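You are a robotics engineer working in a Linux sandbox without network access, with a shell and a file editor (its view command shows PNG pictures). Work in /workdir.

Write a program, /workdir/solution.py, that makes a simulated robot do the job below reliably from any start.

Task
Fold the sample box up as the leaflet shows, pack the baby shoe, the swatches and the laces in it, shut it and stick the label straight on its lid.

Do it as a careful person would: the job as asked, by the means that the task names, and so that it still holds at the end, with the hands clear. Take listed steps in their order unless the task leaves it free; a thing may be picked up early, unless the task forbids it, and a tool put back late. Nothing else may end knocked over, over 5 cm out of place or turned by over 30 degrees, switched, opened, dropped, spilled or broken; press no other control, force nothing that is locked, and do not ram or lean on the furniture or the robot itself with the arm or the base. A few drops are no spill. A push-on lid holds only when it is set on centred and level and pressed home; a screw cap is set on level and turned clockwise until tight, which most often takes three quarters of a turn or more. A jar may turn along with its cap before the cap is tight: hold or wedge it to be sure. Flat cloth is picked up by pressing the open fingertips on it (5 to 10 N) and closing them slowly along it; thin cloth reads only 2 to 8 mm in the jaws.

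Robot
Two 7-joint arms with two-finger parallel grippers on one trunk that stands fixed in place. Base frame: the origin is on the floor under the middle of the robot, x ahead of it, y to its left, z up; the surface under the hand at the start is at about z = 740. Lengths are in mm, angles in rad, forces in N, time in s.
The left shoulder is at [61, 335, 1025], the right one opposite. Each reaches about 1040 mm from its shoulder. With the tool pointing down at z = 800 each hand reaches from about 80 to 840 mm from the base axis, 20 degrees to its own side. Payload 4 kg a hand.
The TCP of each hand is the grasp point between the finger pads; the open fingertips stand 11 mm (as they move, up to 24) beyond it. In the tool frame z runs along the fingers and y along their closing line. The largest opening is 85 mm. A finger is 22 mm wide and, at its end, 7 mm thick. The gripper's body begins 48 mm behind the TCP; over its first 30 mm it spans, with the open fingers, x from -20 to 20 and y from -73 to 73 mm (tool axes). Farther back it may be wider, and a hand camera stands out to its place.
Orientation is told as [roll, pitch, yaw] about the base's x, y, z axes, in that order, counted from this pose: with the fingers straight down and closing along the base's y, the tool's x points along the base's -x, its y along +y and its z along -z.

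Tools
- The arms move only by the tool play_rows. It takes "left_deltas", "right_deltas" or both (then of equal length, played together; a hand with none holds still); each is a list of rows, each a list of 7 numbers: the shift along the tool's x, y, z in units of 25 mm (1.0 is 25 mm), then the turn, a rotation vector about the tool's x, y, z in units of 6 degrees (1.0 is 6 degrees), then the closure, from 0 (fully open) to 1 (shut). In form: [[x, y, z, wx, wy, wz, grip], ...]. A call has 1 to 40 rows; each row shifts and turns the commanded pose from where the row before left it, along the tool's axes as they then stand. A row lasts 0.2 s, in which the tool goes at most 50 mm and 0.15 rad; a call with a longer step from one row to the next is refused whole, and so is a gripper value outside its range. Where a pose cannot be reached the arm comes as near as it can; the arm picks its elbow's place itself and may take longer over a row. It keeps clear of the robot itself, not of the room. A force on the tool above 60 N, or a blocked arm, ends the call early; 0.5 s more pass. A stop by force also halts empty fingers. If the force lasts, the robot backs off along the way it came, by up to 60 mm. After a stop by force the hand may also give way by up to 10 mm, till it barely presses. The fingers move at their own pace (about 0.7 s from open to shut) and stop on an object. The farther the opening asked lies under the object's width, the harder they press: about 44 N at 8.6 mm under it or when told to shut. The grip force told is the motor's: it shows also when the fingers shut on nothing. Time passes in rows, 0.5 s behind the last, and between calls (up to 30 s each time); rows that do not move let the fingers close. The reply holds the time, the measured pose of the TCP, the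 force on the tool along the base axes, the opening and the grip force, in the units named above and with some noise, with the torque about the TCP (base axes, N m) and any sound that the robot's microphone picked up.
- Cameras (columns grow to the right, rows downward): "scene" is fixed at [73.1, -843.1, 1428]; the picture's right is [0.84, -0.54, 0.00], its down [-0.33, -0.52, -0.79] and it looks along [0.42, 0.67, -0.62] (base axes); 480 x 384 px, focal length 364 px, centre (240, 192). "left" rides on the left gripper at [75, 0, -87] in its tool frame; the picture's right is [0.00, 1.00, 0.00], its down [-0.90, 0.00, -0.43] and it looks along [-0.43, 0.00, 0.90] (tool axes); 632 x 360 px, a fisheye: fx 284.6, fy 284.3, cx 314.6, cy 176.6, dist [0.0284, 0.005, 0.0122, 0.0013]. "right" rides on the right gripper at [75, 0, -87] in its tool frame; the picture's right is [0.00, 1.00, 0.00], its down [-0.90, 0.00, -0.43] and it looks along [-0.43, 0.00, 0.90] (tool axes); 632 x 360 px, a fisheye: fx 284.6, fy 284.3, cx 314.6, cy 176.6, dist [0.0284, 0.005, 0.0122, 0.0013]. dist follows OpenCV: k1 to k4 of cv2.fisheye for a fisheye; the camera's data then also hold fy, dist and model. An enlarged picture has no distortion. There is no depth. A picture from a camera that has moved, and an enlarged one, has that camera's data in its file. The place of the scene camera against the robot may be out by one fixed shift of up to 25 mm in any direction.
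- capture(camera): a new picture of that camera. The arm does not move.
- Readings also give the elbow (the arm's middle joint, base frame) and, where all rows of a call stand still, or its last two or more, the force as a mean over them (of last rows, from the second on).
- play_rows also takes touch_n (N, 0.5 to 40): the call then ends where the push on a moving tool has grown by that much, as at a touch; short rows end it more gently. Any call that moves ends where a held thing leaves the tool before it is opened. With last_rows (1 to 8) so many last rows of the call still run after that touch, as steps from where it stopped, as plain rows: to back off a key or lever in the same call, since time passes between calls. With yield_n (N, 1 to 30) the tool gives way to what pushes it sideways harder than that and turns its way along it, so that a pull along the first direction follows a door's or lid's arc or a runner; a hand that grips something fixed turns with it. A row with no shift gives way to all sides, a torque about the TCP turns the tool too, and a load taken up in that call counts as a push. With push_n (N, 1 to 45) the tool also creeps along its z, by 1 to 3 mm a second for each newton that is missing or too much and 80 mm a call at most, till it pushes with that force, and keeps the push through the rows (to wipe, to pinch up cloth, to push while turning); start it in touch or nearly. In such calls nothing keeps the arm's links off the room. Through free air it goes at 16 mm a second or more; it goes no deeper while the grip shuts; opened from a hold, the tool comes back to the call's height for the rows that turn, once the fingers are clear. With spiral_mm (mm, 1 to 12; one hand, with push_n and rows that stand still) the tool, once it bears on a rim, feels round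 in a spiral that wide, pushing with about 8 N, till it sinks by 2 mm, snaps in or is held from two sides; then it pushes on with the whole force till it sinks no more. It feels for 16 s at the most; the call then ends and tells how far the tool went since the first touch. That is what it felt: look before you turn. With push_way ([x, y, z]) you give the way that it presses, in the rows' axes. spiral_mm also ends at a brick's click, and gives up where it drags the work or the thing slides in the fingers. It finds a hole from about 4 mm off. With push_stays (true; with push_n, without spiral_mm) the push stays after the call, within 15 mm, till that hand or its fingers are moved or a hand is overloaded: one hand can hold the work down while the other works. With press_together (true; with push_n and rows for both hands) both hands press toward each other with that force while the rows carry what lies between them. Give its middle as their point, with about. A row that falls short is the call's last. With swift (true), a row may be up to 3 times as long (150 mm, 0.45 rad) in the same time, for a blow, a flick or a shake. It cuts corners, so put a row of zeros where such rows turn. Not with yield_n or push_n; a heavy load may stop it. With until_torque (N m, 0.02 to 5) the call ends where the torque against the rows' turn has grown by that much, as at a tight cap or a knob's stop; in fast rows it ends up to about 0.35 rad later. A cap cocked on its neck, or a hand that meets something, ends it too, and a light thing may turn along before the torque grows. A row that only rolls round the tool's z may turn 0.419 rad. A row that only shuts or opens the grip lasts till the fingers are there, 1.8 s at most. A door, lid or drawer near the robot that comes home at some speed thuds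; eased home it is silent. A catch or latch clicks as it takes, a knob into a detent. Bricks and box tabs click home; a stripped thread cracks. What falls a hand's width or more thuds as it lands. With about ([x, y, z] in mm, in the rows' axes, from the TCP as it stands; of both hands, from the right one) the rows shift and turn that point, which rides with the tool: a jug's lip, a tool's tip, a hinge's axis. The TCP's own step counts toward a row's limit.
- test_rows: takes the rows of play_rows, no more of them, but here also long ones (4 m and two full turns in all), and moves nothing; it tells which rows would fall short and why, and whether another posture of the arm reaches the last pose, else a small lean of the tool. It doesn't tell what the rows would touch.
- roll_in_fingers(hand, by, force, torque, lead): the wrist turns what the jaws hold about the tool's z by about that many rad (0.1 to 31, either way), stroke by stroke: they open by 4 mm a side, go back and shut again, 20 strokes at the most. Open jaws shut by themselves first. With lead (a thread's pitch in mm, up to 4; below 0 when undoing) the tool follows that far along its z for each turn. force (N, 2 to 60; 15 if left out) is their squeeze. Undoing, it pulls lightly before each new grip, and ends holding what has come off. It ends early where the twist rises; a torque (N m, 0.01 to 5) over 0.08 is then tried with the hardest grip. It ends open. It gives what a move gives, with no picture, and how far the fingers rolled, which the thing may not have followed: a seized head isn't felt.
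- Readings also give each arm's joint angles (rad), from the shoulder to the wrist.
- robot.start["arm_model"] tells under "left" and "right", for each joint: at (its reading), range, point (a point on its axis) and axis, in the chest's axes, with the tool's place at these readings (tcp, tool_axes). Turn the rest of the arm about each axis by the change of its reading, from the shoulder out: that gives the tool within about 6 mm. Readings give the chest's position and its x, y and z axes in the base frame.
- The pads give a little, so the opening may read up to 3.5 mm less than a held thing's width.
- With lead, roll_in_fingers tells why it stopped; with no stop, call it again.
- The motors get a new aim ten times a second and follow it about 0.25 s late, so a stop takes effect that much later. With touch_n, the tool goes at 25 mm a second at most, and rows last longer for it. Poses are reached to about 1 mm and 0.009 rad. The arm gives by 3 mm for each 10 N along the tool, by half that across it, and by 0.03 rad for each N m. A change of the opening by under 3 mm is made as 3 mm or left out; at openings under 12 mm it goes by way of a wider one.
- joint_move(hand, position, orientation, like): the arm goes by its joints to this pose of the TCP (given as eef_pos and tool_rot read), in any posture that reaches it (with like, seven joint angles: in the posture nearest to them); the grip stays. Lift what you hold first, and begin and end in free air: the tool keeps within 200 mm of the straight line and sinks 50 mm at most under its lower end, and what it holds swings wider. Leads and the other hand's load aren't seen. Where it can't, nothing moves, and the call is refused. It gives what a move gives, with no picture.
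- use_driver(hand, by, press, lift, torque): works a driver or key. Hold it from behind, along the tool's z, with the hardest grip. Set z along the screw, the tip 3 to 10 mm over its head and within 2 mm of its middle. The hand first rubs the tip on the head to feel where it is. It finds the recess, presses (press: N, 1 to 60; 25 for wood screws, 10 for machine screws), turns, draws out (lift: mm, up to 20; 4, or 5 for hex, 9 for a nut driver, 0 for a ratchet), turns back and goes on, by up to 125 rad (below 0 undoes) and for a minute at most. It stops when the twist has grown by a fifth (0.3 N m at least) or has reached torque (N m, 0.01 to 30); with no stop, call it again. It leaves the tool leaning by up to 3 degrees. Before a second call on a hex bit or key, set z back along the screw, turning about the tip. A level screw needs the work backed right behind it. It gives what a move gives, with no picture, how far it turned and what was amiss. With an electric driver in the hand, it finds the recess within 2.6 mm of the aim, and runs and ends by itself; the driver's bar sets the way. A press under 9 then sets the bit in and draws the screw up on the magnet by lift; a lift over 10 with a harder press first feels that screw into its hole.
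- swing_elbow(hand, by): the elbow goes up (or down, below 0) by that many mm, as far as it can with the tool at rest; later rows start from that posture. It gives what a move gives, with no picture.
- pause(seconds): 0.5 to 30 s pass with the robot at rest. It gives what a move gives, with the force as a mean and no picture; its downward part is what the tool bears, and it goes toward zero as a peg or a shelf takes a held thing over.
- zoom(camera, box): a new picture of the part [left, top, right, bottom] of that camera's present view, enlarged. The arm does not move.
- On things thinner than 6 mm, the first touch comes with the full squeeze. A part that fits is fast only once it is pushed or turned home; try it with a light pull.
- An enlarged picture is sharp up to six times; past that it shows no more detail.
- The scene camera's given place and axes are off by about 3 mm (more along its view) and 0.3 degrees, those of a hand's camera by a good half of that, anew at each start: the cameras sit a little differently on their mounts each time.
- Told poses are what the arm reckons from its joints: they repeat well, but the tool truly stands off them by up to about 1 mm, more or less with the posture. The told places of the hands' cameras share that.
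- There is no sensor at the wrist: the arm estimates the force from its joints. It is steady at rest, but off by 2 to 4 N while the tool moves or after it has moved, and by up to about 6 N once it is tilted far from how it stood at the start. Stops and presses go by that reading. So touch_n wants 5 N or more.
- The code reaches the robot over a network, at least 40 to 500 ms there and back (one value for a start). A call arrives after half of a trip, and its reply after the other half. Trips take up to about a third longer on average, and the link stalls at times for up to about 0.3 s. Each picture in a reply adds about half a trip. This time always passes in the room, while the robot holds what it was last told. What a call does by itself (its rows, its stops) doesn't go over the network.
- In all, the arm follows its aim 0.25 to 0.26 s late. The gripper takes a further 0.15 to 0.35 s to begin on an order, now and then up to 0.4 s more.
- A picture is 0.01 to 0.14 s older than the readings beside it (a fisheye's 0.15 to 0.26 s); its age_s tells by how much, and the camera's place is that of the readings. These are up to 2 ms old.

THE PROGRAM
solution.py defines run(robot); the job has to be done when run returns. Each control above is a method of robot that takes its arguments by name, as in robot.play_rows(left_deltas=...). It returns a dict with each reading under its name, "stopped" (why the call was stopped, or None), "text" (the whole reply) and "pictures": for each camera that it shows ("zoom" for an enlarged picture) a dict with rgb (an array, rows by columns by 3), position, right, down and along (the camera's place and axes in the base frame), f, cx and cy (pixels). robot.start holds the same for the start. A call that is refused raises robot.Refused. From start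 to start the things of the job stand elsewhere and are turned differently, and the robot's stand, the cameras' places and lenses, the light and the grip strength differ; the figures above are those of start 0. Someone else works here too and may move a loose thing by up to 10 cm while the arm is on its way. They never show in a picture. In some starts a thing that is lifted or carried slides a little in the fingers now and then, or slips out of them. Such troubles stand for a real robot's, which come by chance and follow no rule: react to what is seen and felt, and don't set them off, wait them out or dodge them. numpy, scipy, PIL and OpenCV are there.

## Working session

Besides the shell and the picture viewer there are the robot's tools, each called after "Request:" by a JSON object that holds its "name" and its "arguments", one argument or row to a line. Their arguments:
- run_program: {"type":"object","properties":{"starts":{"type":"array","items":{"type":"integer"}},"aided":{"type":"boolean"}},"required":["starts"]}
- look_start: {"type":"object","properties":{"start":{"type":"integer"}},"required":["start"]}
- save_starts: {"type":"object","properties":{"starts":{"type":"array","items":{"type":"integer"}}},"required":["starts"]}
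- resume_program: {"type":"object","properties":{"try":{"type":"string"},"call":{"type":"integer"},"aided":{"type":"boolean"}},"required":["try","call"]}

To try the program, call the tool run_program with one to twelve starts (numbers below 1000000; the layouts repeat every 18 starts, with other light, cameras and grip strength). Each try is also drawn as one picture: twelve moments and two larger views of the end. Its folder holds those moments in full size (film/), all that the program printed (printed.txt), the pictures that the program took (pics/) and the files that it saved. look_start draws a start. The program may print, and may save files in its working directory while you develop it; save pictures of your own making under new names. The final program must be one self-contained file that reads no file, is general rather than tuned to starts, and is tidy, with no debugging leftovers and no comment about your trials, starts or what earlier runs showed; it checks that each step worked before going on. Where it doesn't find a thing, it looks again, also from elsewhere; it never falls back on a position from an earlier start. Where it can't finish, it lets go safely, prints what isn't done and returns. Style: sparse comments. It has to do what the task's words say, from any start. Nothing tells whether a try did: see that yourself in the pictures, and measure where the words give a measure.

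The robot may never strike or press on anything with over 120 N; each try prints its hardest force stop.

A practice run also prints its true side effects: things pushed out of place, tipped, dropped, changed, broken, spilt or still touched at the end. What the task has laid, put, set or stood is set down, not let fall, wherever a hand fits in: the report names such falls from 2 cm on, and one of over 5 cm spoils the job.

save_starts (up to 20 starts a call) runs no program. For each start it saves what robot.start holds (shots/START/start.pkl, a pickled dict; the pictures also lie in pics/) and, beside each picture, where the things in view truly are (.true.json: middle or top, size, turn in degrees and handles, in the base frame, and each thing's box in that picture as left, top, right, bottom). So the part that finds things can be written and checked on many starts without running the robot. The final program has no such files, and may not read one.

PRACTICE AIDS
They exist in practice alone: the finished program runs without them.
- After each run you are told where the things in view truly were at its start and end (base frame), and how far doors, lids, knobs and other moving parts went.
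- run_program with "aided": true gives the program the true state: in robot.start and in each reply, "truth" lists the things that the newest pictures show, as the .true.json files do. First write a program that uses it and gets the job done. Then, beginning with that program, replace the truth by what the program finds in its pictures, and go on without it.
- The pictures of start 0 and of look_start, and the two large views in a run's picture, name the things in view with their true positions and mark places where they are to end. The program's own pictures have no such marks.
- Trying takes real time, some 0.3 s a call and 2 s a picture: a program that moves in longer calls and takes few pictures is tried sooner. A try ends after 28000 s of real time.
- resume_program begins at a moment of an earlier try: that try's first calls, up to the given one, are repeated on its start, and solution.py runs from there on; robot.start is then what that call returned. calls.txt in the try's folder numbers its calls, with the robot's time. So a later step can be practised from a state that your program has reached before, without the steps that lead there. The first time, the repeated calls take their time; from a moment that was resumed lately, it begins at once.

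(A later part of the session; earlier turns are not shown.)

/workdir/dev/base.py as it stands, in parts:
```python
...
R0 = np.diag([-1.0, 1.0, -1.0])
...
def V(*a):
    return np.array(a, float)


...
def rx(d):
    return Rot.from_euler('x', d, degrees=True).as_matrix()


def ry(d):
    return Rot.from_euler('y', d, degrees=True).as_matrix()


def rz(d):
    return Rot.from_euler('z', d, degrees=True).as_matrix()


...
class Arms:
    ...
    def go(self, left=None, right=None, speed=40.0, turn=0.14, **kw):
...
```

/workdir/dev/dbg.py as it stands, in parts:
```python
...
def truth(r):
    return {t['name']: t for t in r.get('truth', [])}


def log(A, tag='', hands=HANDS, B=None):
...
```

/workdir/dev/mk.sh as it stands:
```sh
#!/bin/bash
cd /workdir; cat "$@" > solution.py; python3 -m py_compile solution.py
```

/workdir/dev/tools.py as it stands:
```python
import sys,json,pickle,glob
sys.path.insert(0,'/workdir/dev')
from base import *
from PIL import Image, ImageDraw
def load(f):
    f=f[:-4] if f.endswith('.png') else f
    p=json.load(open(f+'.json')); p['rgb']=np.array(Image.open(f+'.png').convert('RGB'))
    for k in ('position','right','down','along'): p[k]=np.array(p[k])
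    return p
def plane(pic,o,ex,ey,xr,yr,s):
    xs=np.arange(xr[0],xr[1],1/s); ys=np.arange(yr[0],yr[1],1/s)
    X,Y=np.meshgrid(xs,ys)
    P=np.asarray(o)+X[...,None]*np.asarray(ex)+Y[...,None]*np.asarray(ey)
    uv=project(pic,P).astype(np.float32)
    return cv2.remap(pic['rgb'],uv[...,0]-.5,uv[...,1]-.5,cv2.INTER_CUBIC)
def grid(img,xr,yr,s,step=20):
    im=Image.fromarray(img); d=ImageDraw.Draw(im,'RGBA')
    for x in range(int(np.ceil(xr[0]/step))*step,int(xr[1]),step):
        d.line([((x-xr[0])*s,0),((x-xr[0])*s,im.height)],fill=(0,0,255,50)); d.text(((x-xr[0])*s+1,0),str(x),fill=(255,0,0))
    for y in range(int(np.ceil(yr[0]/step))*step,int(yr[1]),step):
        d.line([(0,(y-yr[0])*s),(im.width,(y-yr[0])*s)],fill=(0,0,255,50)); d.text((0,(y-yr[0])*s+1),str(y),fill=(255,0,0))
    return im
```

Request:
{"name": "run_program", "arguments": {
  "starts": [1],
  "aided": true
}}

```text
start 1: the program ran to its end; ended at 27 s after 22 calls; force stops 0; side effects: sample box is still touched; picture: runs/006_start1/film.png
truly, at the start (base frame, mm): sample box middle [467.0, 71.0, 741.0], turned -92.0 degrees; baby shoe middle [435.0, -240.0, 762.0], turned 10.0 degrees; sample box inside top [471.0, 71.0, 743.0], turned -92.0 degrees; swatches middle [554.0, -245.0, 748.0], turned -8.0 degrees; laces middle [346.0, 261.0, 749.0], turned 169.0 degrees; label middle [607.0, 314.0, 815.0], turned -95.0 degrees; sample box right inner wall middle [459.0, -131.0, 741.0], turned to 0.0 degrees (shut 90.0, open 0.0); sample box right wall top middle [461.0, -94.0, 741.0], turned to 0.0 degrees (shut 90.0, open 0.0); sample box right outer wall middle [462.0, -57.0, 741.0], turned to 0.0 degrees (shut 90.0, open 0.0); sample box right back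 ear middle [559.0, -51.0, 741.0], turned to 0.0 degrees (shut 90.0, open 0.0); sample box left inner wall middle [474.0, 272.0, 741.0], turned to 0.0 degrees (shut 90.0, open 0.0); sample box left wall top middle [473.0, 235.0, 741.0], turned to 0.0 degrees (shut 90.0, open 0.0); sample box left outer wall middle [472.0, 198.0, 741.0], turned to 0.0 degrees (shut 90.0, open 0.0); sample box right lid wing middle [658.0, -44.0, 741.0], turned to 0.0 degrees (shut 90.0, open 0.0); sample box right front ear middle [366.0, -44.0, 741.0], turned to -0.0 degrees (shut 90.0, open 0.0); label feeder middle [644.0, 311.0, 777.0], turned -95.0 degrees
truly, at the end (base frame, mm): sample box middle [468.0, 70.0, 741.0], turned -92.0 degrees; baby shoe middle [435.0, -240.0, 762.0], turned 10.0 degrees; sample box inside top [472.0, 70.0, 743.0], turned -92.0 degrees; swatches middle [554.0, -245.0, 748.0], turned -8.0 degrees; laces middle [346.0, 261.0, 749.0], turned 169.0 degrees; label middle [607.0, 314.0, 815.0], turned -95.0 degrees; sample box front wall middle [370.0, 74.0, 742.0], turned to 0.2 degrees (shut 90.0, open 0.0); sample box back wall middle [566.0, 67.0, 741.0], turned to 0.0 degrees (shut 90.0, open 0.0); sample box left outer wall middle [472.0, 198.0, 741.0], turned to 0.0 degrees (shut 90.0, open 0.0); sample box left back ear middle [568.0, 186.0, 742.0], turned to 0.0 degrees (shut 90.0, open 0.0); sample box right front ear middle [367.0, -45.0, 742.0], turned to 0.0 degrees (shut 90.0, open 0.0); sample box left wall top middle [473.0, 235.0, 742.0], turned to -0.0 degrees (shut 90.0, open 0.0); sample box left front ear middle [375.0, 192.0, 742.0], turned to 0.0 degrees (shut 90.0, open 0.0); sample box right outer wall middle [463.0, -57.0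, 741.0], turned to 0.0 degrees (shut 90.0, open 0.0); sample box right back ear middle [560.0, -52.0, 742.0], turned to 0.0 degrees (shut 90.0, open 0.0); sample box left inner wall middle [475.0, 272.0, 742.0], turned to -0.0 degrees (shut 90.0, open 0.0)
truly, parts that move: sample box right inner wall turns from 90 (shut) to 0 (open) degrees: 0 at the start, 0 to 0 on the way, 0 at the end; sample box right wall top turns from 90 (shut) to 0 (open) degrees: 0 at the start, 0 to 0 on the way, 0 at the end; sample box right outer wall turns from 90 (shut) to 0 (open) degrees: 0 at the start, 0 to 0 on the way, 0 at the end; sample box right back ear turns from 90 (shut) to 0 (open) degrees: 0 at the start, 0 to 0 on the way, 0 at the end; sample box left inner wall turns from 90 (shut) to 0 (open) degrees: 0 at the start, 0 to 0 on the way, -0 at the end; sample box left wall top turns from 90 (shut) to 0 (open) degrees: 0 at the start, 0 to 0 on the way, -0 at the end; sample box left outer wall turns from 90 (shut) to 0 (open) degrees: 0 at the start, 0 to 0 on the way, 0 at the end; sample box right lid wing turns from 90 (shut) to 0 (open) degrees: 0 at the start, 0 to 0 on the way, 0 at the end
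above t4 l[9.9 27.6 82.4] f[-1 1 1] w0 r[-150.0 -20.6 85.1] f[0 -2 0] w0 box467,71,741,-2/0 
pressL t6 l[10.3 27.7 25.4] f[-6 4 24] w0 r[-145.4 -20.4 29.5] f[0 -1 1] w0 box467,71,741,-2/0 
a t10 r[-139.8 -19.4 23.7] f[-3 -2 4] w0 box467,71,741,-2/0 
a t10 r[-138.8 -19.4 24.0] f[-3 -2 4] w0 box467,71,741,-2/0 
a t11 r[-137.8 -19.7 23.9] f[-4 -2 3] w0 box467,71,741,-2/0 
a t12 r[-137.8 -19.7 23.9] f[-4 -2 3] w0 box467,71,741,-2/0 
a t13 r[-137.6 -19.7 23.9] f[-5 -2 3] w0 box467,71,741,-2/0 
b1 t14 r[-137.4 -19.9 23.9] f[-5 -1 1] w0 box467,71,741,-2/0 
b2 t15 r[-137.1 -20.3 24.4] f[-5 -1 -0] w0 box467,70,741,-2/0 
b3 t15 r[-137.0 -20.2 25.3] f[-6 -1 1] w0 box467,70,741,-2/0 F1
b4 t16 r[-136.8 -20.1 26.2] f[-5 -2 1] w0 box467,70,741,-2/0 F2
b5 t17 r[-137.0 -20.3 27.0] f[-5 -1 0] w0 box467,70,741,-2/0 F3
b7 t18 r[-136.6 -20.1 29.1] f[-5 -1 -3] w0 box468,70,741,-2/0 F4
b10 t19 r[-136.1 -20.1 32.5] f[-5 -1 -2] w0 box468,70,741,-2/0 F7
b15 t20 r[-133.3 -19.4 40.1] f[-2 -1 -0] w0 box468,70,741,-2/0 
b20 t21 r[-131.3 -19.5 44.9] f[-0 -1 -1] w0 box468,70,741,-2/0 
b30 t23 r[-126.4 -19.9 55.2] f[-2 -1 -1] w0 box468,70,741,-2/0 
b45 t26 r[-116.8 -19.5 69.2] f[-1 -1 -1] w0 box468,70,741,-2/0 
rel t27 l[11.1 27.1 25.2] f[-5 3 24] w0 r[-157.0 -21.5 69.0] f[-1 0 1] w0 box468,70,741,-2/0
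```

```bash
cd /workdir; cat > dev/e2.py <<'EOF'


def run(robot):
    A = Arms(robot)
    b = truth(robot.start)['sample box']; c = V(*b['centre'][:2], 740); Rb = rz(b['yaw'] + 90)
    B = (c, Rb)
    W = lambda u, v, w: c + Rb @ V(u, v, w)
    RL = Rb @ rx(-15) @ ry(20) @ rz(180) @ R0
    RL = Rb @ rx(-25) @ R0
    RR = Rb @ rz(90) @ R0
    tip = lambda p, R: p - R @ V(0, 0, 23.8)
    A.go(left=[(tip(W(35, 20, 60), RL), RL, 1)], right=[(tip(W(-150, -30, 60), RR), RR, 1)])
    A.go(left=[(tip(W(35, 20, 8), RL), RL, 1)], right=[(tip(W(-145, -30, 5), RR), RR, 1)])
    A.go(left=[(tip(W(35, 20, -11), RL), RL, 1)], speed=3)
    A.go(right=[(tip(W(-145, -30, -0.5), RR), RR, 1)], speed=2)
    for u in (-138, -132):
        A.go(right=[(tip(W(u, -30, -0.5), RR), RR, 1)], speed=2)
        log(A, 'a', ['right'], B=B)
    cs = lambda a: (math.cos(math.radians(a)), math.sin(math.radians(a)))
    for a in (4, 8, 12, 16, 22, 30, 40):
        r = 61.5
        A.go(right=[(tip(W(-64 - 6.5 - r * cs(a)[0], -30, -0.5 + r * cs(a)[1]), RR), RR, 1)], speed=2)
        log(A, 'b%d' % a, ['right'], B=B)
    A.go(right=[(tip(W(-150, -30, 40), RR),)], speed=5)
    log(A, 'rel', ['right'], B=B)
    A.go(right=[(tip(W(-150, -30, 3), RR),)], speed=10)
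    for top in (60, 90, 110):
        way = []
        for a in range(10, top + 1, 10):
            r = 60 if a < 50 else 45
            way.append((tip(W(-64 - 7 - r * cs(a)[0] if a >= 50 else -64 - 7 - 66 * cs(a)[0], -30, r * cs(a)[1] - (5 if a < 50 else 0)), RR),))
        A.go(right=way, speed=4)
        log(A, 'to%d' % top, ['right'], B=B)
        A.go(right=[(tip(W(-150, -30, 40), RR),)], speed=10)
        log(A, 'rel', ['right'], B=B)
        A.last = robot.pause(seconds=5)
        log(A, 'rel', ['right'], B=B)
EOF
dev/mk.sh dev/base.py dev/dbg.py dev/e2.py
```

```text
(no output)
```

Request:
{"name": "run_program", "arguments": {
  "starts": [1],
  "aided": true
}}

```text
start 1: the program ran to its end; ended at 68 s after 24 calls; force stops 0; side effects: sample box is still touched; picture: runs/007_start1/film.png
truly, at the start (base frame, mm): sample box middle [467.0, 71.0, 741.0], turned -92.0 degrees; baby shoe middle [435.0, -240.0, 762.0], turned 10.0 degrees; sample box inside top [471.0, 71.0, 743.0], turned -92.0 degrees; swatches middle [554.0, -245.0, 748.0], turned -8.0 degrees; laces middle [346.0, 261.0, 749.0], turned 169.0 degrees; label middle [607.0, 314.0, 815.0], turned -95.0 degrees; sample box right inner wall middle [459.0, -131.0, 741.0], turned to 0.0 degrees (shut 90.0, open 0.0); sample box right wall top middle [461.0, -94.0, 741.0], turned to 0.0 degrees (shut 90.0, open 0.0); sample box right outer wall middle [462.0, -57.0, 741.0], turned to 0.0 degrees (shut 90.0, open 0.0); sample box right back ear middle [559.0, -51.0, 741.0], turned to 0.0 degrees (shut 90.0, open 0.0); sample box left inner wall middle [474.0, 272.0, 741.0], turned to 0.0 degrees (shut 90.0, open 0.0); sample box left wall top middle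 [473.0, 235.0, 741.0], turned to 0.0 degrees (shut 90.0, open 0.0); sample box left outer wall middle [472.0, 198.0, 741.0], turned to 0.0 degrees (shut 90.0, open 0.0); sample box right lid wing middle [658.0, -44.0, 741.0], turned to 0.0 degrees (shut 90.0, open 0.0); sample box right front ear middle [366.0, -44.0, 741.0], turned to -0.0 degrees (shut 90.0, open 0.0); label feeder middle [644.0, 311.0, 777.0], turned -95.0 degrees
truly, at the end (base frame, mm): sample box middle [470.0, 69.0, 741.0], turned -92.0 degrees; baby shoe middle [435.0, -240.0, 762.0], turned 10.0 degrees; sample box inside top [474.0, 69.0, 743.0], turned -92.0 degrees; swatches middle [554.0, -245.0, 748.0], turned -8.0 degrees; laces middle [346.0, 261.0, 749.0], turned 169.0 degrees; label middle [607.0, 314.0, 815.0], turned -95.0 degrees; sample box back wall middle [568.0, 66.0, 741.0], turned to 0.0 degrees (shut 90.0, open 0.0); sample box front wall middle [372.0, 72.0, 742.0], turned to 0.0 degrees (shut 90.0, open 0.0); sample box left outer wall middle [474.0, 197.0, 742.0], turned to 0.0 degrees (shut 90.0, open 0.0); sample box left back ear middle [570.0, 185.0, 742.0], turned to 0.0 degrees (shut 90.0, open 0.0); sample box right front ear middle [369.0, -46.0, 742.0], turned to -0.0 degrees (shut 90.0, open 0.0); sample box left wall top middle [475.0, 234.0, 742.0], turned to -0.0 degrees (shut 90.0, open 0.0); sample box left front ear middle [377.0, 191.0, 742.0], turned to 0.0 degrees (shut 90.0, open 0.0); sample box right back ear middle [563.0, -52.0, 742.0], turned to 0.0 degrees (shut 90.0, open 0.0); sample box right outer wall middle [466.0, -58.0, 742.0], turned to 0.0 degrees (shut 90.0, open 0.0); sample box lid middle [664.0, 63.0, 742.0], turned to -0.0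 degrees (shut 90.0, open 0.0)
truly, parts that move: sample box right inner wall turns from 90 (shut) to 0 (open) degrees: 0 at the start, 0 to 0 on the way, 0 at the end; sample box right wall top turns from 90 (shut) to 0 (open) degrees: 0 at the start, 0 to 0 on the way, -0 at the end; sample box right outer wall turns from 90 (shut) to 0 (open) degrees: 0 at the start, 0 to 0 on the way, 0 at the end; sample box right back ear turns from 90 (shut) to 0 (open) degrees: 0 at the start, 0 to 0 on the way, 0 at the end; sample box left inner wall turns from 90 (shut) to 0 (open) degrees: 0 at the start, 0 to 0 on the way, 0 at the end; sample box left wall top turns from 90 (shut) to 0 (open) degrees: 0 at the start, 0 to 0 on the way, -0 at the end; sample box left outer wall turns from 90 (shut) to 0 (open) degrees: 0 at the start, 0 to 0 on the way, 0 at the end; sample box right lid wing turns from 90 (shut) to 0 (open) degrees: 0 at the start, 0 to 0 on the way, 0 at the end
a t9 r[-138.7 -30.0 24.0] f[-3 -1 3] w0 box467,70,741,-2/0 
a t10 r[-135.9 -30.7 24.0] f[-10 -3 4] w0 box468,70,741,-2/0 
b4 t12 r[-135.1 -31.0 26.2] f[-7 -2 -1] w0 box469,70,741,-2/0 F2
b8 t13 r[-134.6 -31.2 29.7] f[-6 -2 -2] w0 box469,70,741,-2/0 F5
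b12 t14 r[-133.7 -31.6 33.7] f[-6 -0 -1] w0 box469,70,741,-2/0 F8
b16 t16 r[-130.3 -29.6 40.8] f[-0 -2 -0] w0 box469,70,741,-2/0 
b22 t17 r[-129.0 -29.5 46.4] f[0 -3 -1] w0 box469,70,741,-2/0 
b30 t19 r[-124.3 -29.9 54.2] f[-1 -2 0] w0 box469,70,741,-2/0 
b40 t21 r[-118.6 -29.9 62.9] f[-1 -1 -0] w0 box469,70,741,-2/0 
rel t23 r[-150.9 -29.7 64.2] f[-1 -1 2] w0 box469,70,741,-2/0 
to60 t29 r[-94.0 -30.7 62.7] f[-1 -2 -0] w0 box469,69,741,-2/0 
rel t31 r[-150.5 -29.8 64.5] f[1 -0 1] w0 box469,69,741,-2/0 
rel t36 r[-150.6 -29.8 64.4] f[1 -0 1] w0 box470,69,741,-2/0 
to90 t44 r[-71.5 -30.2 69.4] f[-2 -1 -1] w0 box470,69,741,-2/0 
rel t46 r[-151.4 -29.6 65.0] f[0 -2 1] w0 box470,69,741,-2/0 
rel t52 r[-151.0 -29.6 64.8] f[0 -1 1] w0 box470,69,741,-2/0 
to110 t60 r[-56.4 -30.5 67.0] f[-1 -1 1] w0 box470,69,741,-2/0 
rel t62 r[-150.8 -30.3 64.9] f[2 -1 2] w0 box470,69,741,-2/0 
rel t68 r[-150.4 -30.3 64.9] f[1 -1 2] w0 box470,69,741,-2/0
```

```bash
cd /workdir; cat > dev/e2.py <<'EOF'


def run(robot):
    A = Arms(robot)
    def frame():
        b = truth(A.last)['sample box']
        return V(*b['centre'][:2], 740), rz(b['yaw'] + 90)
    c, Rb = B = frame()
    W = lambda u, v, w: c + Rb @ V(u, v, w)
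    RL = Rb @ rx(-15) @ R0
    tip = lambda p, R, o=(0, 0): p - R @ V(o[0], o[1], 23.8)
    cs = lambda a: (math.cos(math.radians(a)), math.sin(math.radians(a)))
    def ang(n='front wall'):
        return truth(A.last).get('sample box ' + n, {}).get('now', 0)
    RR = Rb @ rz(90) @ R0
    A.go(left=[(tip(W(85, 20, 60), RL), RL, 1)], right=[(tip(W(-150, -30, 60), RR), RR, 1)])
    A.go(left=[(tip(W(85, 20, 8), RL), RL, 1)], right=[(tip(W(-145, -30, 5), RR), RR, 1)])
    A.go(left=[(tip(W(85, 20, -13), RL), RL, 1)], speed=3)
    log(A, 'hold', B=B)
    # tool y is along -u here, so the face toward the card is at tool y = -6.5
    RA = Rb @ rz(8) @ rx(0) @ rz(90) @ R0
    print(Rb.T @ RA)
    sx = -1 if (Rb.T @ RA)[0, 0] < 0 else 1
    o = (sx * 9, -6.5)
    A.go(right=[(tip(W(-138, -30, -0.5), RA, o), RA, 1)], speed=2)
    A.go(right=[(tip(W(-126.5, -30, -0.5), RA, o), RA, 1)], speed=2)
    log(A, 'a', ['right'], B=B)
    for w in (5, 10, 15, 20):
        A.go(right=[(tip(W(-126.5 + w * w / 380, -30, w), RA, o), RA, 1)], speed=2)
        log(A, 'w%d' % w, ['right'], B=B)
        print([ (t['name'][11:], t['centre'][2]) for t in A.last['truth'] if 'front' in t['name']])
    side = (Rb.T @ RA)[1, 0] * sx
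    P = W(-125.5, -30, 20)
    for a in (10, 20, 30):
        R = Rb @ rx(a * np.sign(side)) @ Rb.T @ RA
        A.go(right=[(tip(P, R, o), R, 1)], speed=2, turn=0.05)
        log(A, 'roll%d' % a, ['right'], B=B)
    R = Rb @ rx(30 * np.sign(side)) @ rz(-8) @ rz(90) @ R0
    R = Rb @ rz(-8) @ rx(30 * np.sign(side)) @ rz(90) @ R0
    A.go(right=[(tip(P + Rb @ V(-2, 0, 0), R, o), R, 1)], speed=2, turn=0.05)
    log(A, 'yaw', ['right'], B=B)
    robot.capture(camera='right')
    print([ (t['name'][11:], t['centre'][2]) for t in A.last['truth'] if 'front' in t['name']])
    A.go(right=[(tip(P + Rb @ V(6, 0, 25), R, o), R, 1)], speed=2, turn=0.05)
    log(A, 'up', ['right'], B=B)
    A.go(right=[(tip(P + Rb @ V(19, 0, 50), R, o), R, 1)], speed=2, turn=0.05)
    log(A, 'up', ['right'], B=B)
    robot.capture(camera='left')
EOF
dev/mk.sh dev/base.py dev/dbg.py dev/e2.py
```

```text
(no output)
```

Request:
{"name": "run_program", "arguments": {
  "starts": [1],
  "aided": true
}}

```text
start 1: the program ran to its end; ended at 28 s after 17 calls; force stops 0; side effects: sample box back is still touched; picture: runs/008_start1/film.png
truly, at the start (base frame, mm): sample box middle [467.0, 71.0, 741.0], turned -92.0 degrees; baby shoe middle [435.0, -240.0, 762.0], turned 10.0 degrees; sample box inside top [471.0, 71.0, 743.0], turned -92.0 degrees; swatches middle [554.0, -245.0, 748.0], turned -8.0 degrees; laces middle [346.0, 261.0, 749.0], turned 169.0 degrees; label middle [607.0, 314.0, 815.0], turned -95.0 degrees; sample box right inner wall middle [459.0, -131.0, 741.0], turned to 0.0 degrees (shut 90.0, open 0.0); sample box right wall top middle [461.0, -94.0, 741.0], turned to 0.0 degrees (shut 90.0, open 0.0); sample box right outer wall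 middle [462.0, -57.0, 741.0], turned to 0.0 degrees (shut 90.0, open 0.0); sample box right back ear middle [559.0, -51.0, 741.0], turned to 0.0 degrees (shut 90.0, open 0.0); sample box left inner wall middle [474.0, 272.0, 741.0], turned to 0.0 degrees (shut 90.0, open 0.0); sample box left wall top middle [473.0, 235.0, 741.0], turned to 0.0 degrees (shut 90.0, open 0.0); sample box left outer wall middle [472.0, 198.0, 741.0], turned to 0.0 degrees (shut 90.0, open 0.0); sample box right lid wing middle [658.0, -44.0, 741.0], turned to 0.0 degrees (shut 90.0, open 0.0); sample box right front ear middle [366.0, -44.0, 741.0], turned to -0.0 degrees (shut 90.0, open 0.0); label feeder middle [644.0, 311.0, 777.0], turned -95.0 degrees
truly, at the end (base frame, mm): sample box middle [468.0, 70.0, 742.0], turned -92.0 degrees; baby shoe middle [435.0, -240.0, 762.0], turned 10.0 degrees; sample box inside top [472.0, 70.0, 743.0], turned -92.0 degrees; swatches middle [554.0, -245.0, 748.0], turned -8.0 degrees; laces middle [346.0, 261.0, 749.0], turned 169.0 degrees; label middle [607.0, 314.0, 815.0], turned -95.0 degrees; sample box back wall middle [566.0, 66.0, 741.0], turned to 0.1 degrees (shut 90.0, open 0.0); sample box front wall middle [371.0, 73.0, 742.0], turned to 0.9 degrees (shut 90.0, open 0.0); sample box left back ear middle [569.0, 185.0, 742.0], turned to 0.1 degrees (shut 90.0, open 0.0); sample box lid middle [663.0, 63.0, 741.0], turned to 0.0 degrees (shut 90.0, open 0.0); sample box left outer wall middle [473.0, 197.0, 742.0], turned to 0.4 degrees (shut 90.0, open 0.0); sample box left lid wing middle [667.0, 170.0, 742.0], turned to 0.1 degrees (shut 90.0, open 0.0); sample box right front ear middle [368.0, -45.0, 742.0], turned to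 -0.0 degrees (shut 90.0, open 0.0); sample box right back ear middle [561.0, -52.0, 742.0], turned to 0.0 degrees (shut 90.0, open 0.0); sample box left front ear middle [376.0, 192.0, 742.0], turned to -0.0 degrees (shut 90.0, open 0.0); sample box left wall top middle [474.0, 235.0, 742.0], turned to -0.0 degrees (shut 90.0, open 0.0)
truly, parts that move: sample box right inner wall turns from 90 (shut) to 0 (open) degrees: 0 at the start, 0 to 0 on the way, 0 at the end; sample box right wall top turns from 90 (shut) to 0 (open) degrees: 0 at the start, 0 to 0 on the way, 0 at the end; sample box right outer wall turns from 90 (shut) to 0 (open) degrees: 0 at the start, 0 to 0 on the way, 0 at the end; sample box right back ear turns from 90 (shut) to 0 (open) degrees: 0 at the start, 0 to 0 on the way, 0 at the end; sample box left inner wall turns from 90 (shut) to 0 (open) degrees: 0 at the start, 0 to 0 on the way, 0 at the end; sample box left wall top turns from 90 (shut) to 0 (open) degrees: 0 at the start, 0 to 0 on the way, -0 at the end; sample box left outer wall turns from 90 (shut) to 0 (open) degrees: 0 at the start, 0 to 0.9 on the way, 0.4 at the end; sample box right lid wing turns from 90 (shut) to 0 (open) degrees: 0 at the start, 0 to 0 on the way, 0 at the end
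hold t6 l[85.1 25.3 25.7] f[-9 6 28] w0 r[-146.3 -29.9 29.1] f[0 -1 1] w0 box467,71,742,-2/0 
[[ 0.1391731  -0.99026807  0.        ]
 [-0.99026807 -0.1391731   0.        ]
 [ 0.          0.         -1.        ]]
a t9 r[-137.8 -22.5 23.8] f[-6 -2 0] w0 box468,70,742,-2/0 
w5 t10 r[-137.2 -22.6 28.5] f[-4 -2 -0] w0 box468,70,743,-2/1 B1
[('front wall', 745.0), ('right front ear', 745.0), ('left front ear', 745.0)]
w10 t12 r[-137.1 -22.8 33.1] f[-3 -1 -2] w0 box468,70,744,-2/3 F1 B2
[('front wall', 749.0), ('right front ear', 749.0), ('left front ear', 749.0)]
w15 t13 r[-136.8 -22.9 37.9] f[-3 -2 -1] w0 box468,70,746,-2/4 F1 B4 LO1
[('front wall', 753.0), ('right front ear', 753.0), ('left front ear', 753.0)]
w20 t14 r[-136.1 -23.0 43.7] f[-5 -2 1] w0 box468,70,747,-2/5 F2 B5 LO1
[('front wall', 757.0), ('right front ear', 757.0), ('left front ear', 757.0)]
roll10 t16 r[-136.1 -19.3 41.7] f[-5 -2 -0] w0 box468,70,747,-2/5 F2 B5 LO1
roll20 t17 r[-134.4 -14.3 40.7] f[-1 -1 -1] w0 box468,70,742,-2/0 F1
roll30 t18 r[-134.0 -11.4 37.7] f[-3 -2 0] w0 box468,70,742,-2/0 F1
yaw t20 r[-132.4 -10.1 37.4] f[-2 -1 0] w0 box468,70,742,-2/0 F1
[('front wall', 742.0), ('right front ear', 742.0), ('left front ear', 742.0)]
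up t24 r[-123.2 -9.7 62.6] f[-2 -2 -2] w0 box468,70,742,-2/0 F1
up t28 r[-110.2 -9.3 86.7] f[-2 -2 -2] w0 box468,70,742,-2/0 F1
```

```bash
cd /workdir; python3 -c "
import sys; sys.path.insert(0,'dev')
from tools import *
W=Image.new('RGB',(1500,1320))
for k,s in enumerate([0,3,4,6,7,9,10,11,13]):
    xr=(-650,600); yr=(-1050,-150)
    a=plane(load(f'shots/{s}/pics/000_scene'),V(0,0,740),V(0,-1,0),V(-1,0,0),(-600,650),(-1150,-100),0.4)
    W.paste(grid(a,(-600,650),(-1150,-100),0.4,100),(500*(k%3),440*(k//3)))
W.save('tmp/a.png')
"
```

```text
(no output)
```

View /workdir/tmp/a.png

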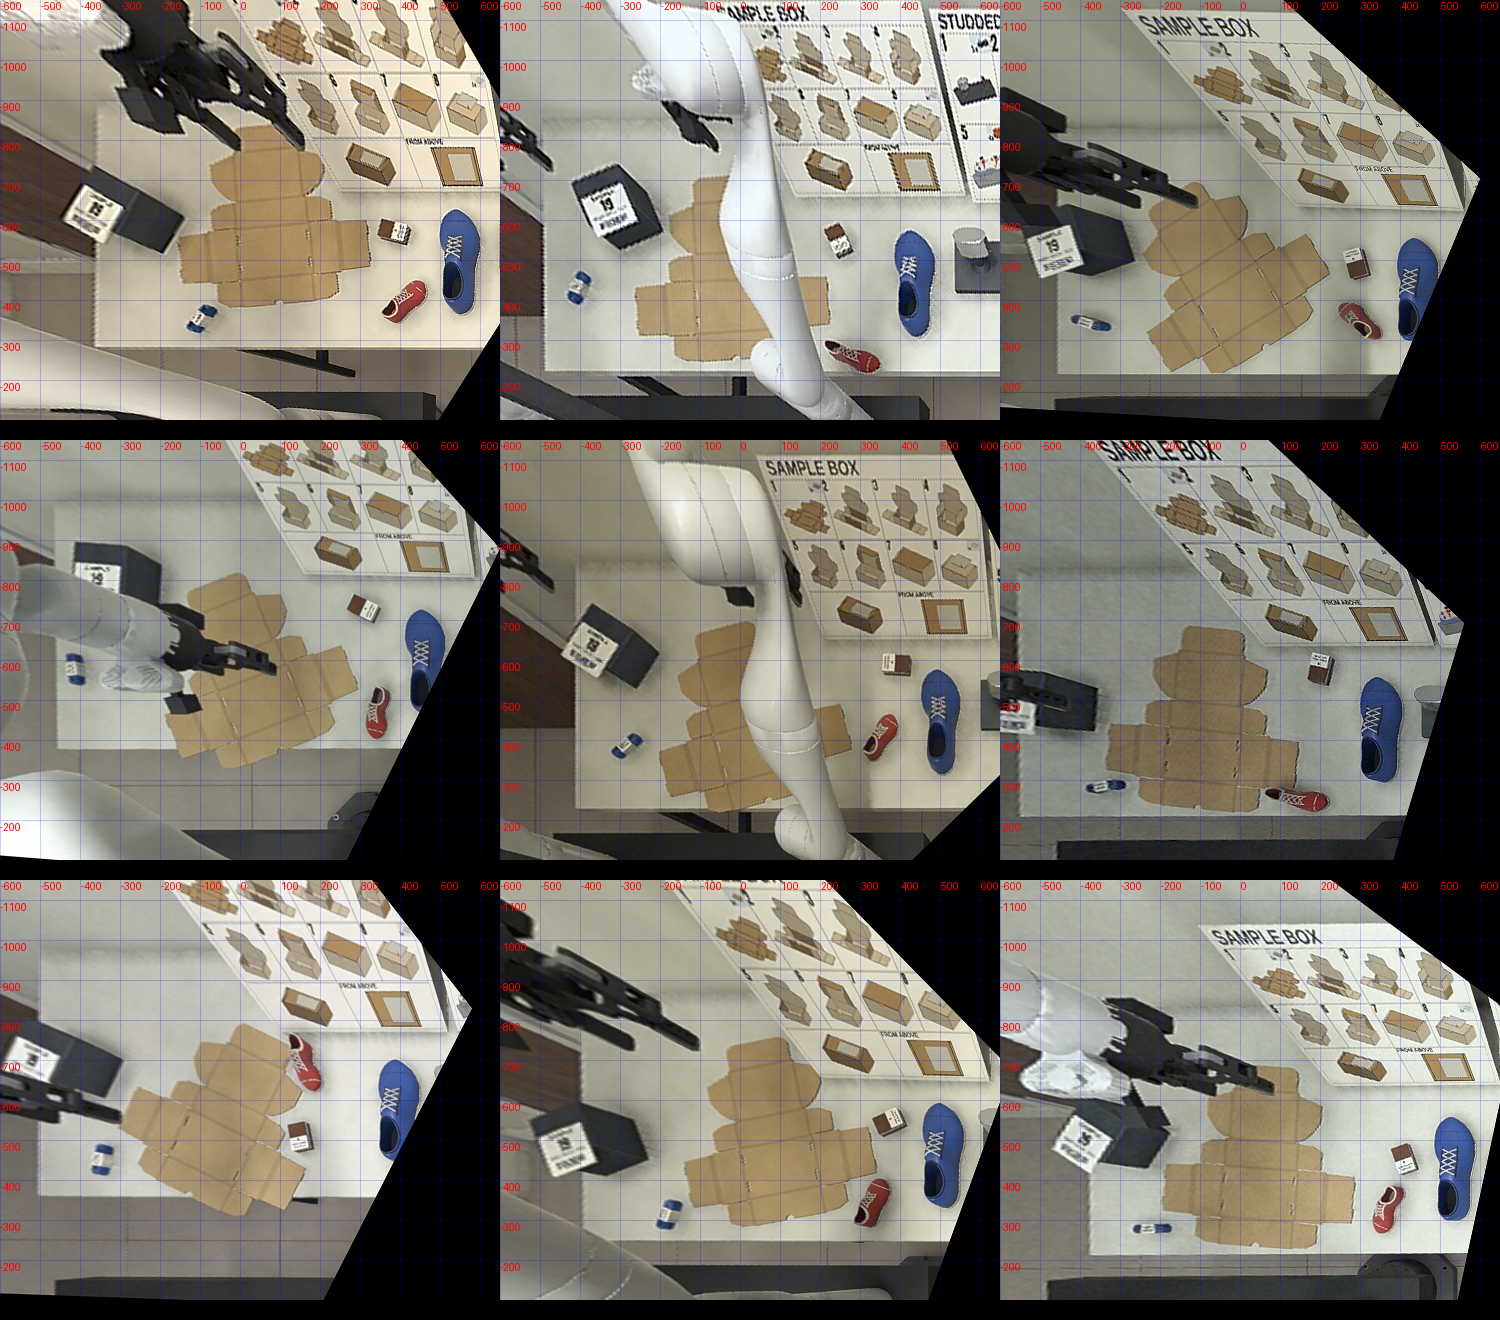

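```bash
cd /workdir; cat > dev/e2.py <<'EOF'


def run(robot):
    A = Arms(robot)
    def frame():
        b = truth(A.last)['sample box']
        return V(*b['centre'][:2], 740), rz(b['yaw'] + 90)
    c, Rb = B = frame()
    W = lambda u, v, w: c + Rb @ V(u, v, w)
    RL = Rb @ rx(-30) @ R0
    tip = lambda p, R, o=(0, 0): p - R @ V(o[0], o[1], 23.8)
    cs = lambda a: (math.cos(math.radians(a)), math.sin(math.radians(a)))
    RR = Rb @ R0
    A.go(left=[(tip(W(35, 55, 60), RL), RL, 1)], right=[(tip(W(-150, -75, 60), RR), RR, 1)])
    A.go(left=[(tip(W(35, 55, 8), RL), RL, 1)], right=[(tip(W(-150, -75, -7), RR), RR, 1)])
    A.go(left=[(tip(W(35, 55, -6), RL), RL, 1)], speed=3)
    A.last = robot.capture(camera='right')
    log(A, 'hold', B=B)
    def at(a, v=-75):
        if a <= 50:
            return (tip(W(-64 - 11 - 67 * cs(a)[0], v, 67 * cs(a)[1] - 8), RR),)
        if a <= 90:
            return (tip(W(-64 - 11 - 67 * cs(a)[0], v, 45), RR),)
        return (tip(W(-64 - 11 - 1.4 + 45 * math.tan(math.radians(a - 90)), v, 45), RR),)
    A.go(right=[at(0)], speed=3)
    for top in (30, 60, 90, 110, 130):
        for a in range(0 if top == 30 else 20, top + 1, 10):
            A.go(right=[at(a)], speed=4)
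            if a > top - 30: log(A, 'a%d' % a, ['right'], B=B)
        A.go(right=[at(a) for a in range(top, 19, -10)] + [(tip(W(-150, -75, 12), RR),)], speed=6)
        log(A, 'rel', ['right'], B=B)
        if top == 30:
            A.go(right=[(tip(W(-150, -75, -7), RR),)], speed=6)
    A.last = robot.pause(seconds=10)
    log(A, 'rel', ['right'], B=B)
EOF
dev/mk.sh dev/base.py dev/dbg.py dev/e2.py
```

```text
(no output)
```

Request:
{"name": "run_program", "arguments": {
  "starts": [10],
  "aided": true
}}

```text
start 10: the program crashed; ended at 6 s after 4 calls; force stops 0; side effects: sample box is still touched; picture: runs/009_start10/film.png
truly, at the start (base frame, mm): sample box middle [495.0, 68.0, 741.0], turned -116.0 degrees; baby shoe middle [697.0, -179.0, 762.0], turned 101.0 degrees; sample box inside top [498.0, 67.0, 743.0], turned -116.0 degrees; swatches middle [521.0, -162.0, 748.0], turned 102.0 degrees; laces middle [463.0, 332.0, 749.0], turned -10.0 degrees; label middle [657.0, 386.0, 815.0], turned -115.0 degrees; sample box right wall top middle [423.0, -80.0, 741.0], turned to 0.0 degrees (shut 90.0, open 0.0); sample box right inner wall middle [407.0, -113.0, 741.0], turned to 0.0 degrees (shut 90.0, open 0.0); sample box right outer wall middle [439.0, -47.0, 741.0], turned to 0.0 degrees (shut 90.0, open 0.0); sample box right back ear middle [530.0, -81.0, 741.0], turned to 0.0 degrees (shut 90.0, open 0.0); sample box right front ear middle [356.0, 3.0, 741.0], turned to -0.0 degrees (shut 90.0, open 0.0); sample box left front ear middle [459.0, 217.0, 741.0], turned to -0.0 degrees (shut 90.0, open 0.0); sample box right lid wing middle [624.0, -113.0, 741.0], turned to 0.0 degrees (shut 90.0, open 0.0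); sample box back wall middle [583.0, 26.0, 741.0], turned to -0.0 degrees (shut 90.0, open 0.0); sample box left inner wall middle [583.0, 250.0, 741.0], turned to 0.0 degrees (shut 90.0, open 0.0); sample box left wall top middle [567.0, 217.0, 741.0], turned to 0.0 degrees (shut 90.0, open 0.0)
truly, at the end (base frame, mm): sample box middle [495.0, 68.0, 741.0], turned -116.0 degrees; baby shoe middle [697.0, -179.0, 762.0], turned 101.0 degrees; sample box inside top [499.0, 67.0, 743.0], turned -116.0 degrees; swatches middle [521.0, -162.0, 748.0], turned 102.0 degrees; laces middle [463.0, 332.0, 749.0], turned -10.0 degrees; label middle [657.0, 386.0, 815.0], turned -115.0 degrees; sample box right front ear middle [356.0, 3.0, 742.0], turned to -0.0 degrees (shut 90.0, open 0.0); sample box left outer wall middle [550.0, 183.0, 741.0], turned to 0.0 degrees (shut 90.0, open 0.0); sample box left back ear middle [634.0, 133.0, 741.0], turned to 0.0 degrees (shut 90.0, open 0.0); sample box front wall middle [407.0, 111.0, 742.0], turned to 0.0 degrees (shut 90.0, open 0.0); sample box back wall middle [583.0, 26.0, 741.0], turned to 0.0 degrees (shut 90.0, open 0.0); sample box left wall top middle [567.0, 217.0, 742.0], turned to -0.0 degrees (shut 90.0, open 0.0); sample box left inner wall middle [583.0, 250.0, 742.0], turned to -0.0 degrees (shut 90.0, open 0.0); sample box left front ear middle [460.0, 217.0, 741.0], turned to 0.0 degrees (shut 90.0, open 0.0); sample box right outer wall middle [439.0, -47.0, 742.0], turned to 0.0 degrees (shut 90.0, open 0.0); sample box left lid wing middle [718.0, 80.0, 742.0], turned to 0.0 degrees (shut 90.0, open 0.0)
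truly, parts that move: sample box right wall top turns from 90 (shut) to 0 (open) degrees: 0 at the start, 0 to 0 on the way, 0 at the end; sample box right inner wall turns from 90 (shut) to 0 (open) degrees: 0 at the start, 0 to 0 on the way, 0 at the end; sample box right outer wall turns from 90 (shut) to 0 (open) degrees: 0 at the start, 0 to 0 on the way, 0 at the end; sample box right back ear turns from 90 (shut) to 0 (open) degrees: 0 at the start, 0 to 0 on the way, 0 at the end; sample box right front ear turns from 90 (shut) to 0 (open) degrees: -0 at the start, -0 to -0 on the way, -0 at the end; sample box left front ear turns from 90 (shut) to 0 (open) degrees: -0 at the start, -0 to -0 on the way, 0 at the end; sample box right lid wing turns from 90 (shut) to 0 (open) degrees: 0 at the start, 0 to 0 on the way, 0 at the end; sample box back wall turns from 90 (shut) to 0 (open) degrees: -0 at the start, -0 to -0 on the way, 0 at the end
Traceback (most recent call last):
  File "solution.py", line 169, in run
    log(A, 'hold', B=B)
    ~~~^^^^^^^^^^^^^^^^
  File "solution.py", line 136, in log
    s = '%s t%.0f' % (tag, A.last['t'])
                           ~~~~~~^^^^^
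KeyError: 't'
```

```bash
cd /workdir; sed -i "s/A.last = robot.capture(camera='right')/robot.capture(camera='right'); A.last = robot.pause(seconds=0.5)/" dev/e2.py; dev/mk.sh dev/base.py dev/dbg.py dev/e2.py
```

```text
(no output)
```

Request:
{"name": "run_program", "arguments": {
  "starts": [10],
  "aided": true
}}

```text
start 10: the program ran to its end; ended at 99 s after 52 calls; force stops 0; side effects: sample box is still touched; picture: runs/010_start10/film.png
truly, at the start (base frame, mm): sample box middle [495.0, 68.0, 741.0], turned -116.0 degrees; baby shoe middle [697.0, -179.0, 762.0], turned 101.0 degrees; sample box inside top [498.0, 67.0, 743.0], turned -116.0 degrees; swatches middle [521.0, -162.0, 748.0], turned 102.0 degrees; laces middle [463.0, 332.0, 749.0], turned -10.0 degrees; label middle [657.0, 386.0, 815.0], turned -115.0 degrees; sample box right wall top middle [423.0, -80.0, 741.0], turned to 0.0 degrees (shut 90.0, open 0.0); sample box right inner wall middle [407.0, -113.0, 741.0], turned to 0.0 degrees (shut 90.0, open 0.0); sample box right outer wall middle [439.0, -47.0, 741.0], turned to 0.0 degrees (shut 90.0, open 0.0); sample box right back ear middle [530.0, -81.0, 741.0], turned to 0.0 degrees (shut 90.0, open 0.0); sample box right front ear middle [356.0, 3.0, 741.0], turned to -0.0 degrees (shut 90.0, open 0.0); sample box left front ear middle [459.0, 217.0, 741.0], turned to -0.0 degrees (shut 90.0, open 0.0); sample box right lid wing middle [624.0, -113.0, 741.0], turned to 0.0 degrees (shut 90.0, open 0.0); sample box back wall middle [583.0, 26.0, 741.0], turned to -0.0 degrees (shut 90.0, open 0.0); sample box left inner wall middle [583.0, 250.0, 741.0], turned to 0.0 degrees (shut 90.0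, open 0.0); sample box left wall top middle [567.0, 217.0, 741.0], turned to 0.0 degrees (shut 90.0, open 0.0)
truly, at the end (base frame, mm): sample box middle [496.0, 67.0, 741.0], turned -116.0 degrees; baby shoe middle [697.0, -179.0, 762.0], turned 101.0 degrees; sample box inside top [500.0, 66.0, 743.0], turned -116.0 degrees; swatches middle [521.0, -162.0, 748.0], turned 102.0 degrees; laces middle [463.0, 332.0, 749.0], turned -10.0 degrees; label middle [657.0, 386.0, 815.0], turned -115.0 degrees; sample box left outer wall middle [551.0, 182.0, 742.0], turned to 0.0 degrees (shut 90.0, open 0.0); sample box right front ear middle [358.0, 2.0, 742.0], turned to -0.0 degrees (shut 90.0, open 0.0); sample box left back ear middle [635.0, 133.0, 742.0], turned to 0.0 degrees (shut 90.0, open 0.0); sample box back wall middle [585.0, 25.0, 741.0], turned to 0.0 degrees (shut 90.0, open 0.0); sample box front wall middle [408.0, 110.0, 742.0], turned to 1.2 degrees (shut 90.0, open 0.0); sample box left wall top middle [567.0, 216.0, 742.0], turned to -0.0 degrees (shut 90.0, open 0.0); sample box left inner wall middle [583.0, 249.0, 742.0], turned to -0.0 degrees (shut 90.0, open 0.0); sample box left front ear middle [460.0, 216.0, 742.0], turned to -0.0 degrees (shut 90.0, open 0.0); sample box right outer wall middle [441.0, -48.0, 742.0], turned to 0.0 degrees (shut 90.0, open 0.0); sample box left lid wing middle [719.0, 80.0, 741.0], turned to 0.0 degrees (shut 90.0, open 0.0)
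truly, parts that move: sample box right wall top turns from 90 (shut) to 0 (open) degrees: 0 at the start, 0 to 0 on the way, -0 at the end; sample box right inner wall turns from 90 (shut) to 0 (open) degrees: 0 at the start, 0 to 0 on the way, 0 at the end; sample box right outer wall turns from 90 (shut) to 0 (open) degrees: 0 at the start, 0 to 0.1 on the way, 0 at the end; sample box right back ear turns from 90 (shut) to 0 (open) degrees: 0 at the start, 0 to 0 on the way, 0 at the end; sample box right front ear turns from 90 (shut) to 0 (open) degrees: -0 at the start, -0 to -0 on the way, -0 at the end; sample box left front ear turns from 90 (shut) to 0 (open) degrees: -0 at the start, -0 to -0 on the way, -0 at the end; sample box right lid wing turns from 90 (shut) to 0 (open) degrees: 0 at the start, 0 to 0 on the way, 0 at the end; sample box back wall turns from 90 (shut) to 0 (open) degrees: -0 at the start, -0 to -0 on the way, 0 at the end
hold t7 l[35.1 67.3 24.4] f[-7 3 19] w0 r[-150.4 -75.3 16.8] f[1 -1 1] w0 box495,68,741,-26/0 
a10 t12 r[-141.8 -75.8 27.5] f[-0 -0 0] w0 box495,68,741,-26/0 F1
a20 t13 r[-137.5 -75.0 38.8] f[0 -0 -0] w0 box496,68,741,-26/0 F1
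a30 t15 r[-132.8 -75.8 49.1] f[1 -1 -0] w0 box496,68,741,-26/0 F1
rel t17 r[-150.0 -75.3 35.4] f[1 -0 0] w0 box496,68,741,-26/0 F1
a40 t23 r[-126.7 -75.7 58.6] f[1 -1 0] w0 box496,68,741,-26/0 F1
a50 t25 r[-118.2 -75.4 66.8] f[0 -1 -0] w0 box496,68,741,-26/0 F1
a60 t26 r[-108.3 -75.9 68.5] f[1 -0 -0] w0 box496,68,741,-26/0 F1
rel t29 r[-150.8 -76.0 35.7] f[1 0 -0] w0 box496,68,741,-26/0 F1
a70 t38 r[-98.4 -75.6 68.8] f[1 -1 0] w0 box496,68,741,-26/0 F1
a80 t39 r[-86.6 -75.8 67.7] f[0 -1 1] w0 box496,68,741,-26/0 F1
a90 t41 r[-75.4 -74.9 69.0] f[1 -1 -0] w0 box496,67,741,-26/0 F1
rel t45 r[-149.8 -75.5 35.9] f[0 1 0] w0 box496,67,741,-26/0 F1
a90 t57 r[-75.3 -75.6 68.8] f[-1 -1 -1] w0 box496,67,741,-26/0 F1
a100 t58 r[-68.4 -75.5 69.2] f[0 -1 -1] w0 box496,67,741,-26/0 F1
a110 t60 r[-60.2 -75.3 70.0] f[1 -1 -0] w0 box496,67,741,-26/0 F1
rel t65 r[-150.1 -75.4 36.4] f[0 0 0] w0 box496,67,741,-26/0 F1
a110 t79 r[-60.5 -75.3 69.6] f[-0 -2 0] w0 box496,67,741,-26/0 F1
a120 t81 r[-50.9 -75.3 69.3] f[1 0 1] w0 box496,67,741,-26/0 F1
a130 t82 r[-38.8 -75.0 69.1] f[0 0 1] w0 box496,67,741,-26/0 F1
rel t88 r[-150.4 -75.6 36.2] f[1 1 0] w0 box496,67,741,-26/0 F1
rel t99 r[-150.2 -75.5 36.5] f[1 1 1] w0 box496,67,741,-26/0 F1
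```

```bash
cd /workdir; cat > dev/e2.py <<'EOF'


def run(robot):
    A = Arms(robot)
    def frame():
        b = truth(A.last)['sample box']
        return V(*b['centre'][:2], 740), rz(b['yaw'] + 90)
    c, Rb = B = frame()
    W = lambda u, v, w: c + Rb @ V(u, v, w)
    RL = Rb @ rx(-30) @ R0
    tip = lambda p, R, o=(0, 0): p - R @ V(o[0], o[1], 23.8)
    cs = lambda a: (math.cos(math.radians(a)), math.sin(math.radians(a)))
    def ang(n='front wall'):
        return truth(A.last).get('sample box ' + n, {}).get('now', 0)
    RR = Rb @ ry(-50) @ rz(90) @ R0
    o = (0, -6.5)
    print(Rb.T @ RR)
    A.go(left=[(tip(W(35, 55, 60), RL), RL, 1)], right=[(tip(W(-150, -80, 60), RR, o), RR, 1)])
    A.go(left=[(tip(W(35, 55, 8), RL), RL, 1)], right=[(tip(W(-140, -80, -5), RR, o), RR, 1)])
    A.go(left=[(tip(W(35, 55, -6), RL), RL, 1)], speed=3)
    robot.capture(camera='right')
    def at(a, r=58, v=-80):
        return (tip(W(-64 - r * cs(a)[0] - 1.4 * cs(a)[1], v, 1.4 + r * cs(a)[1] - 1.4 * cs(a)[0]), RR, o),)
    A.go(right=[at(-6, 62)], speed=3)
    log(A, 'under', B=B)
    lo = 0
    for top in (30, 60, 90, 110, 130):
        A.go(right=[at(a) for a in range(lo, top - 19, 10)], speed=8)
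        for a in (top - 10, top):
            A.go(right=[at(a)], speed=5)
            log(A, 'a%d' % a, ['right'], B=B)
        if ang() < 10:
            return
        got = ang()
        for a in range(top - 10, -1, -10):
            A.go(right=[at(a)], speed=8)
            if a == top - 10: log(A, ' back%d' % a, ['right'], B=B)
            if got - ang() < 3:
                break
            got = ang()
        lo = a
        log(A, 'rel', ['right'], B=B)
    A.last = robot.pause(seconds=10)
    log(A, 'rel', ['right'], B=B)
EOF
dev/mk.sh dev/base.py dev/dbg.py dev/e2.py
```

```text
(no output)
```

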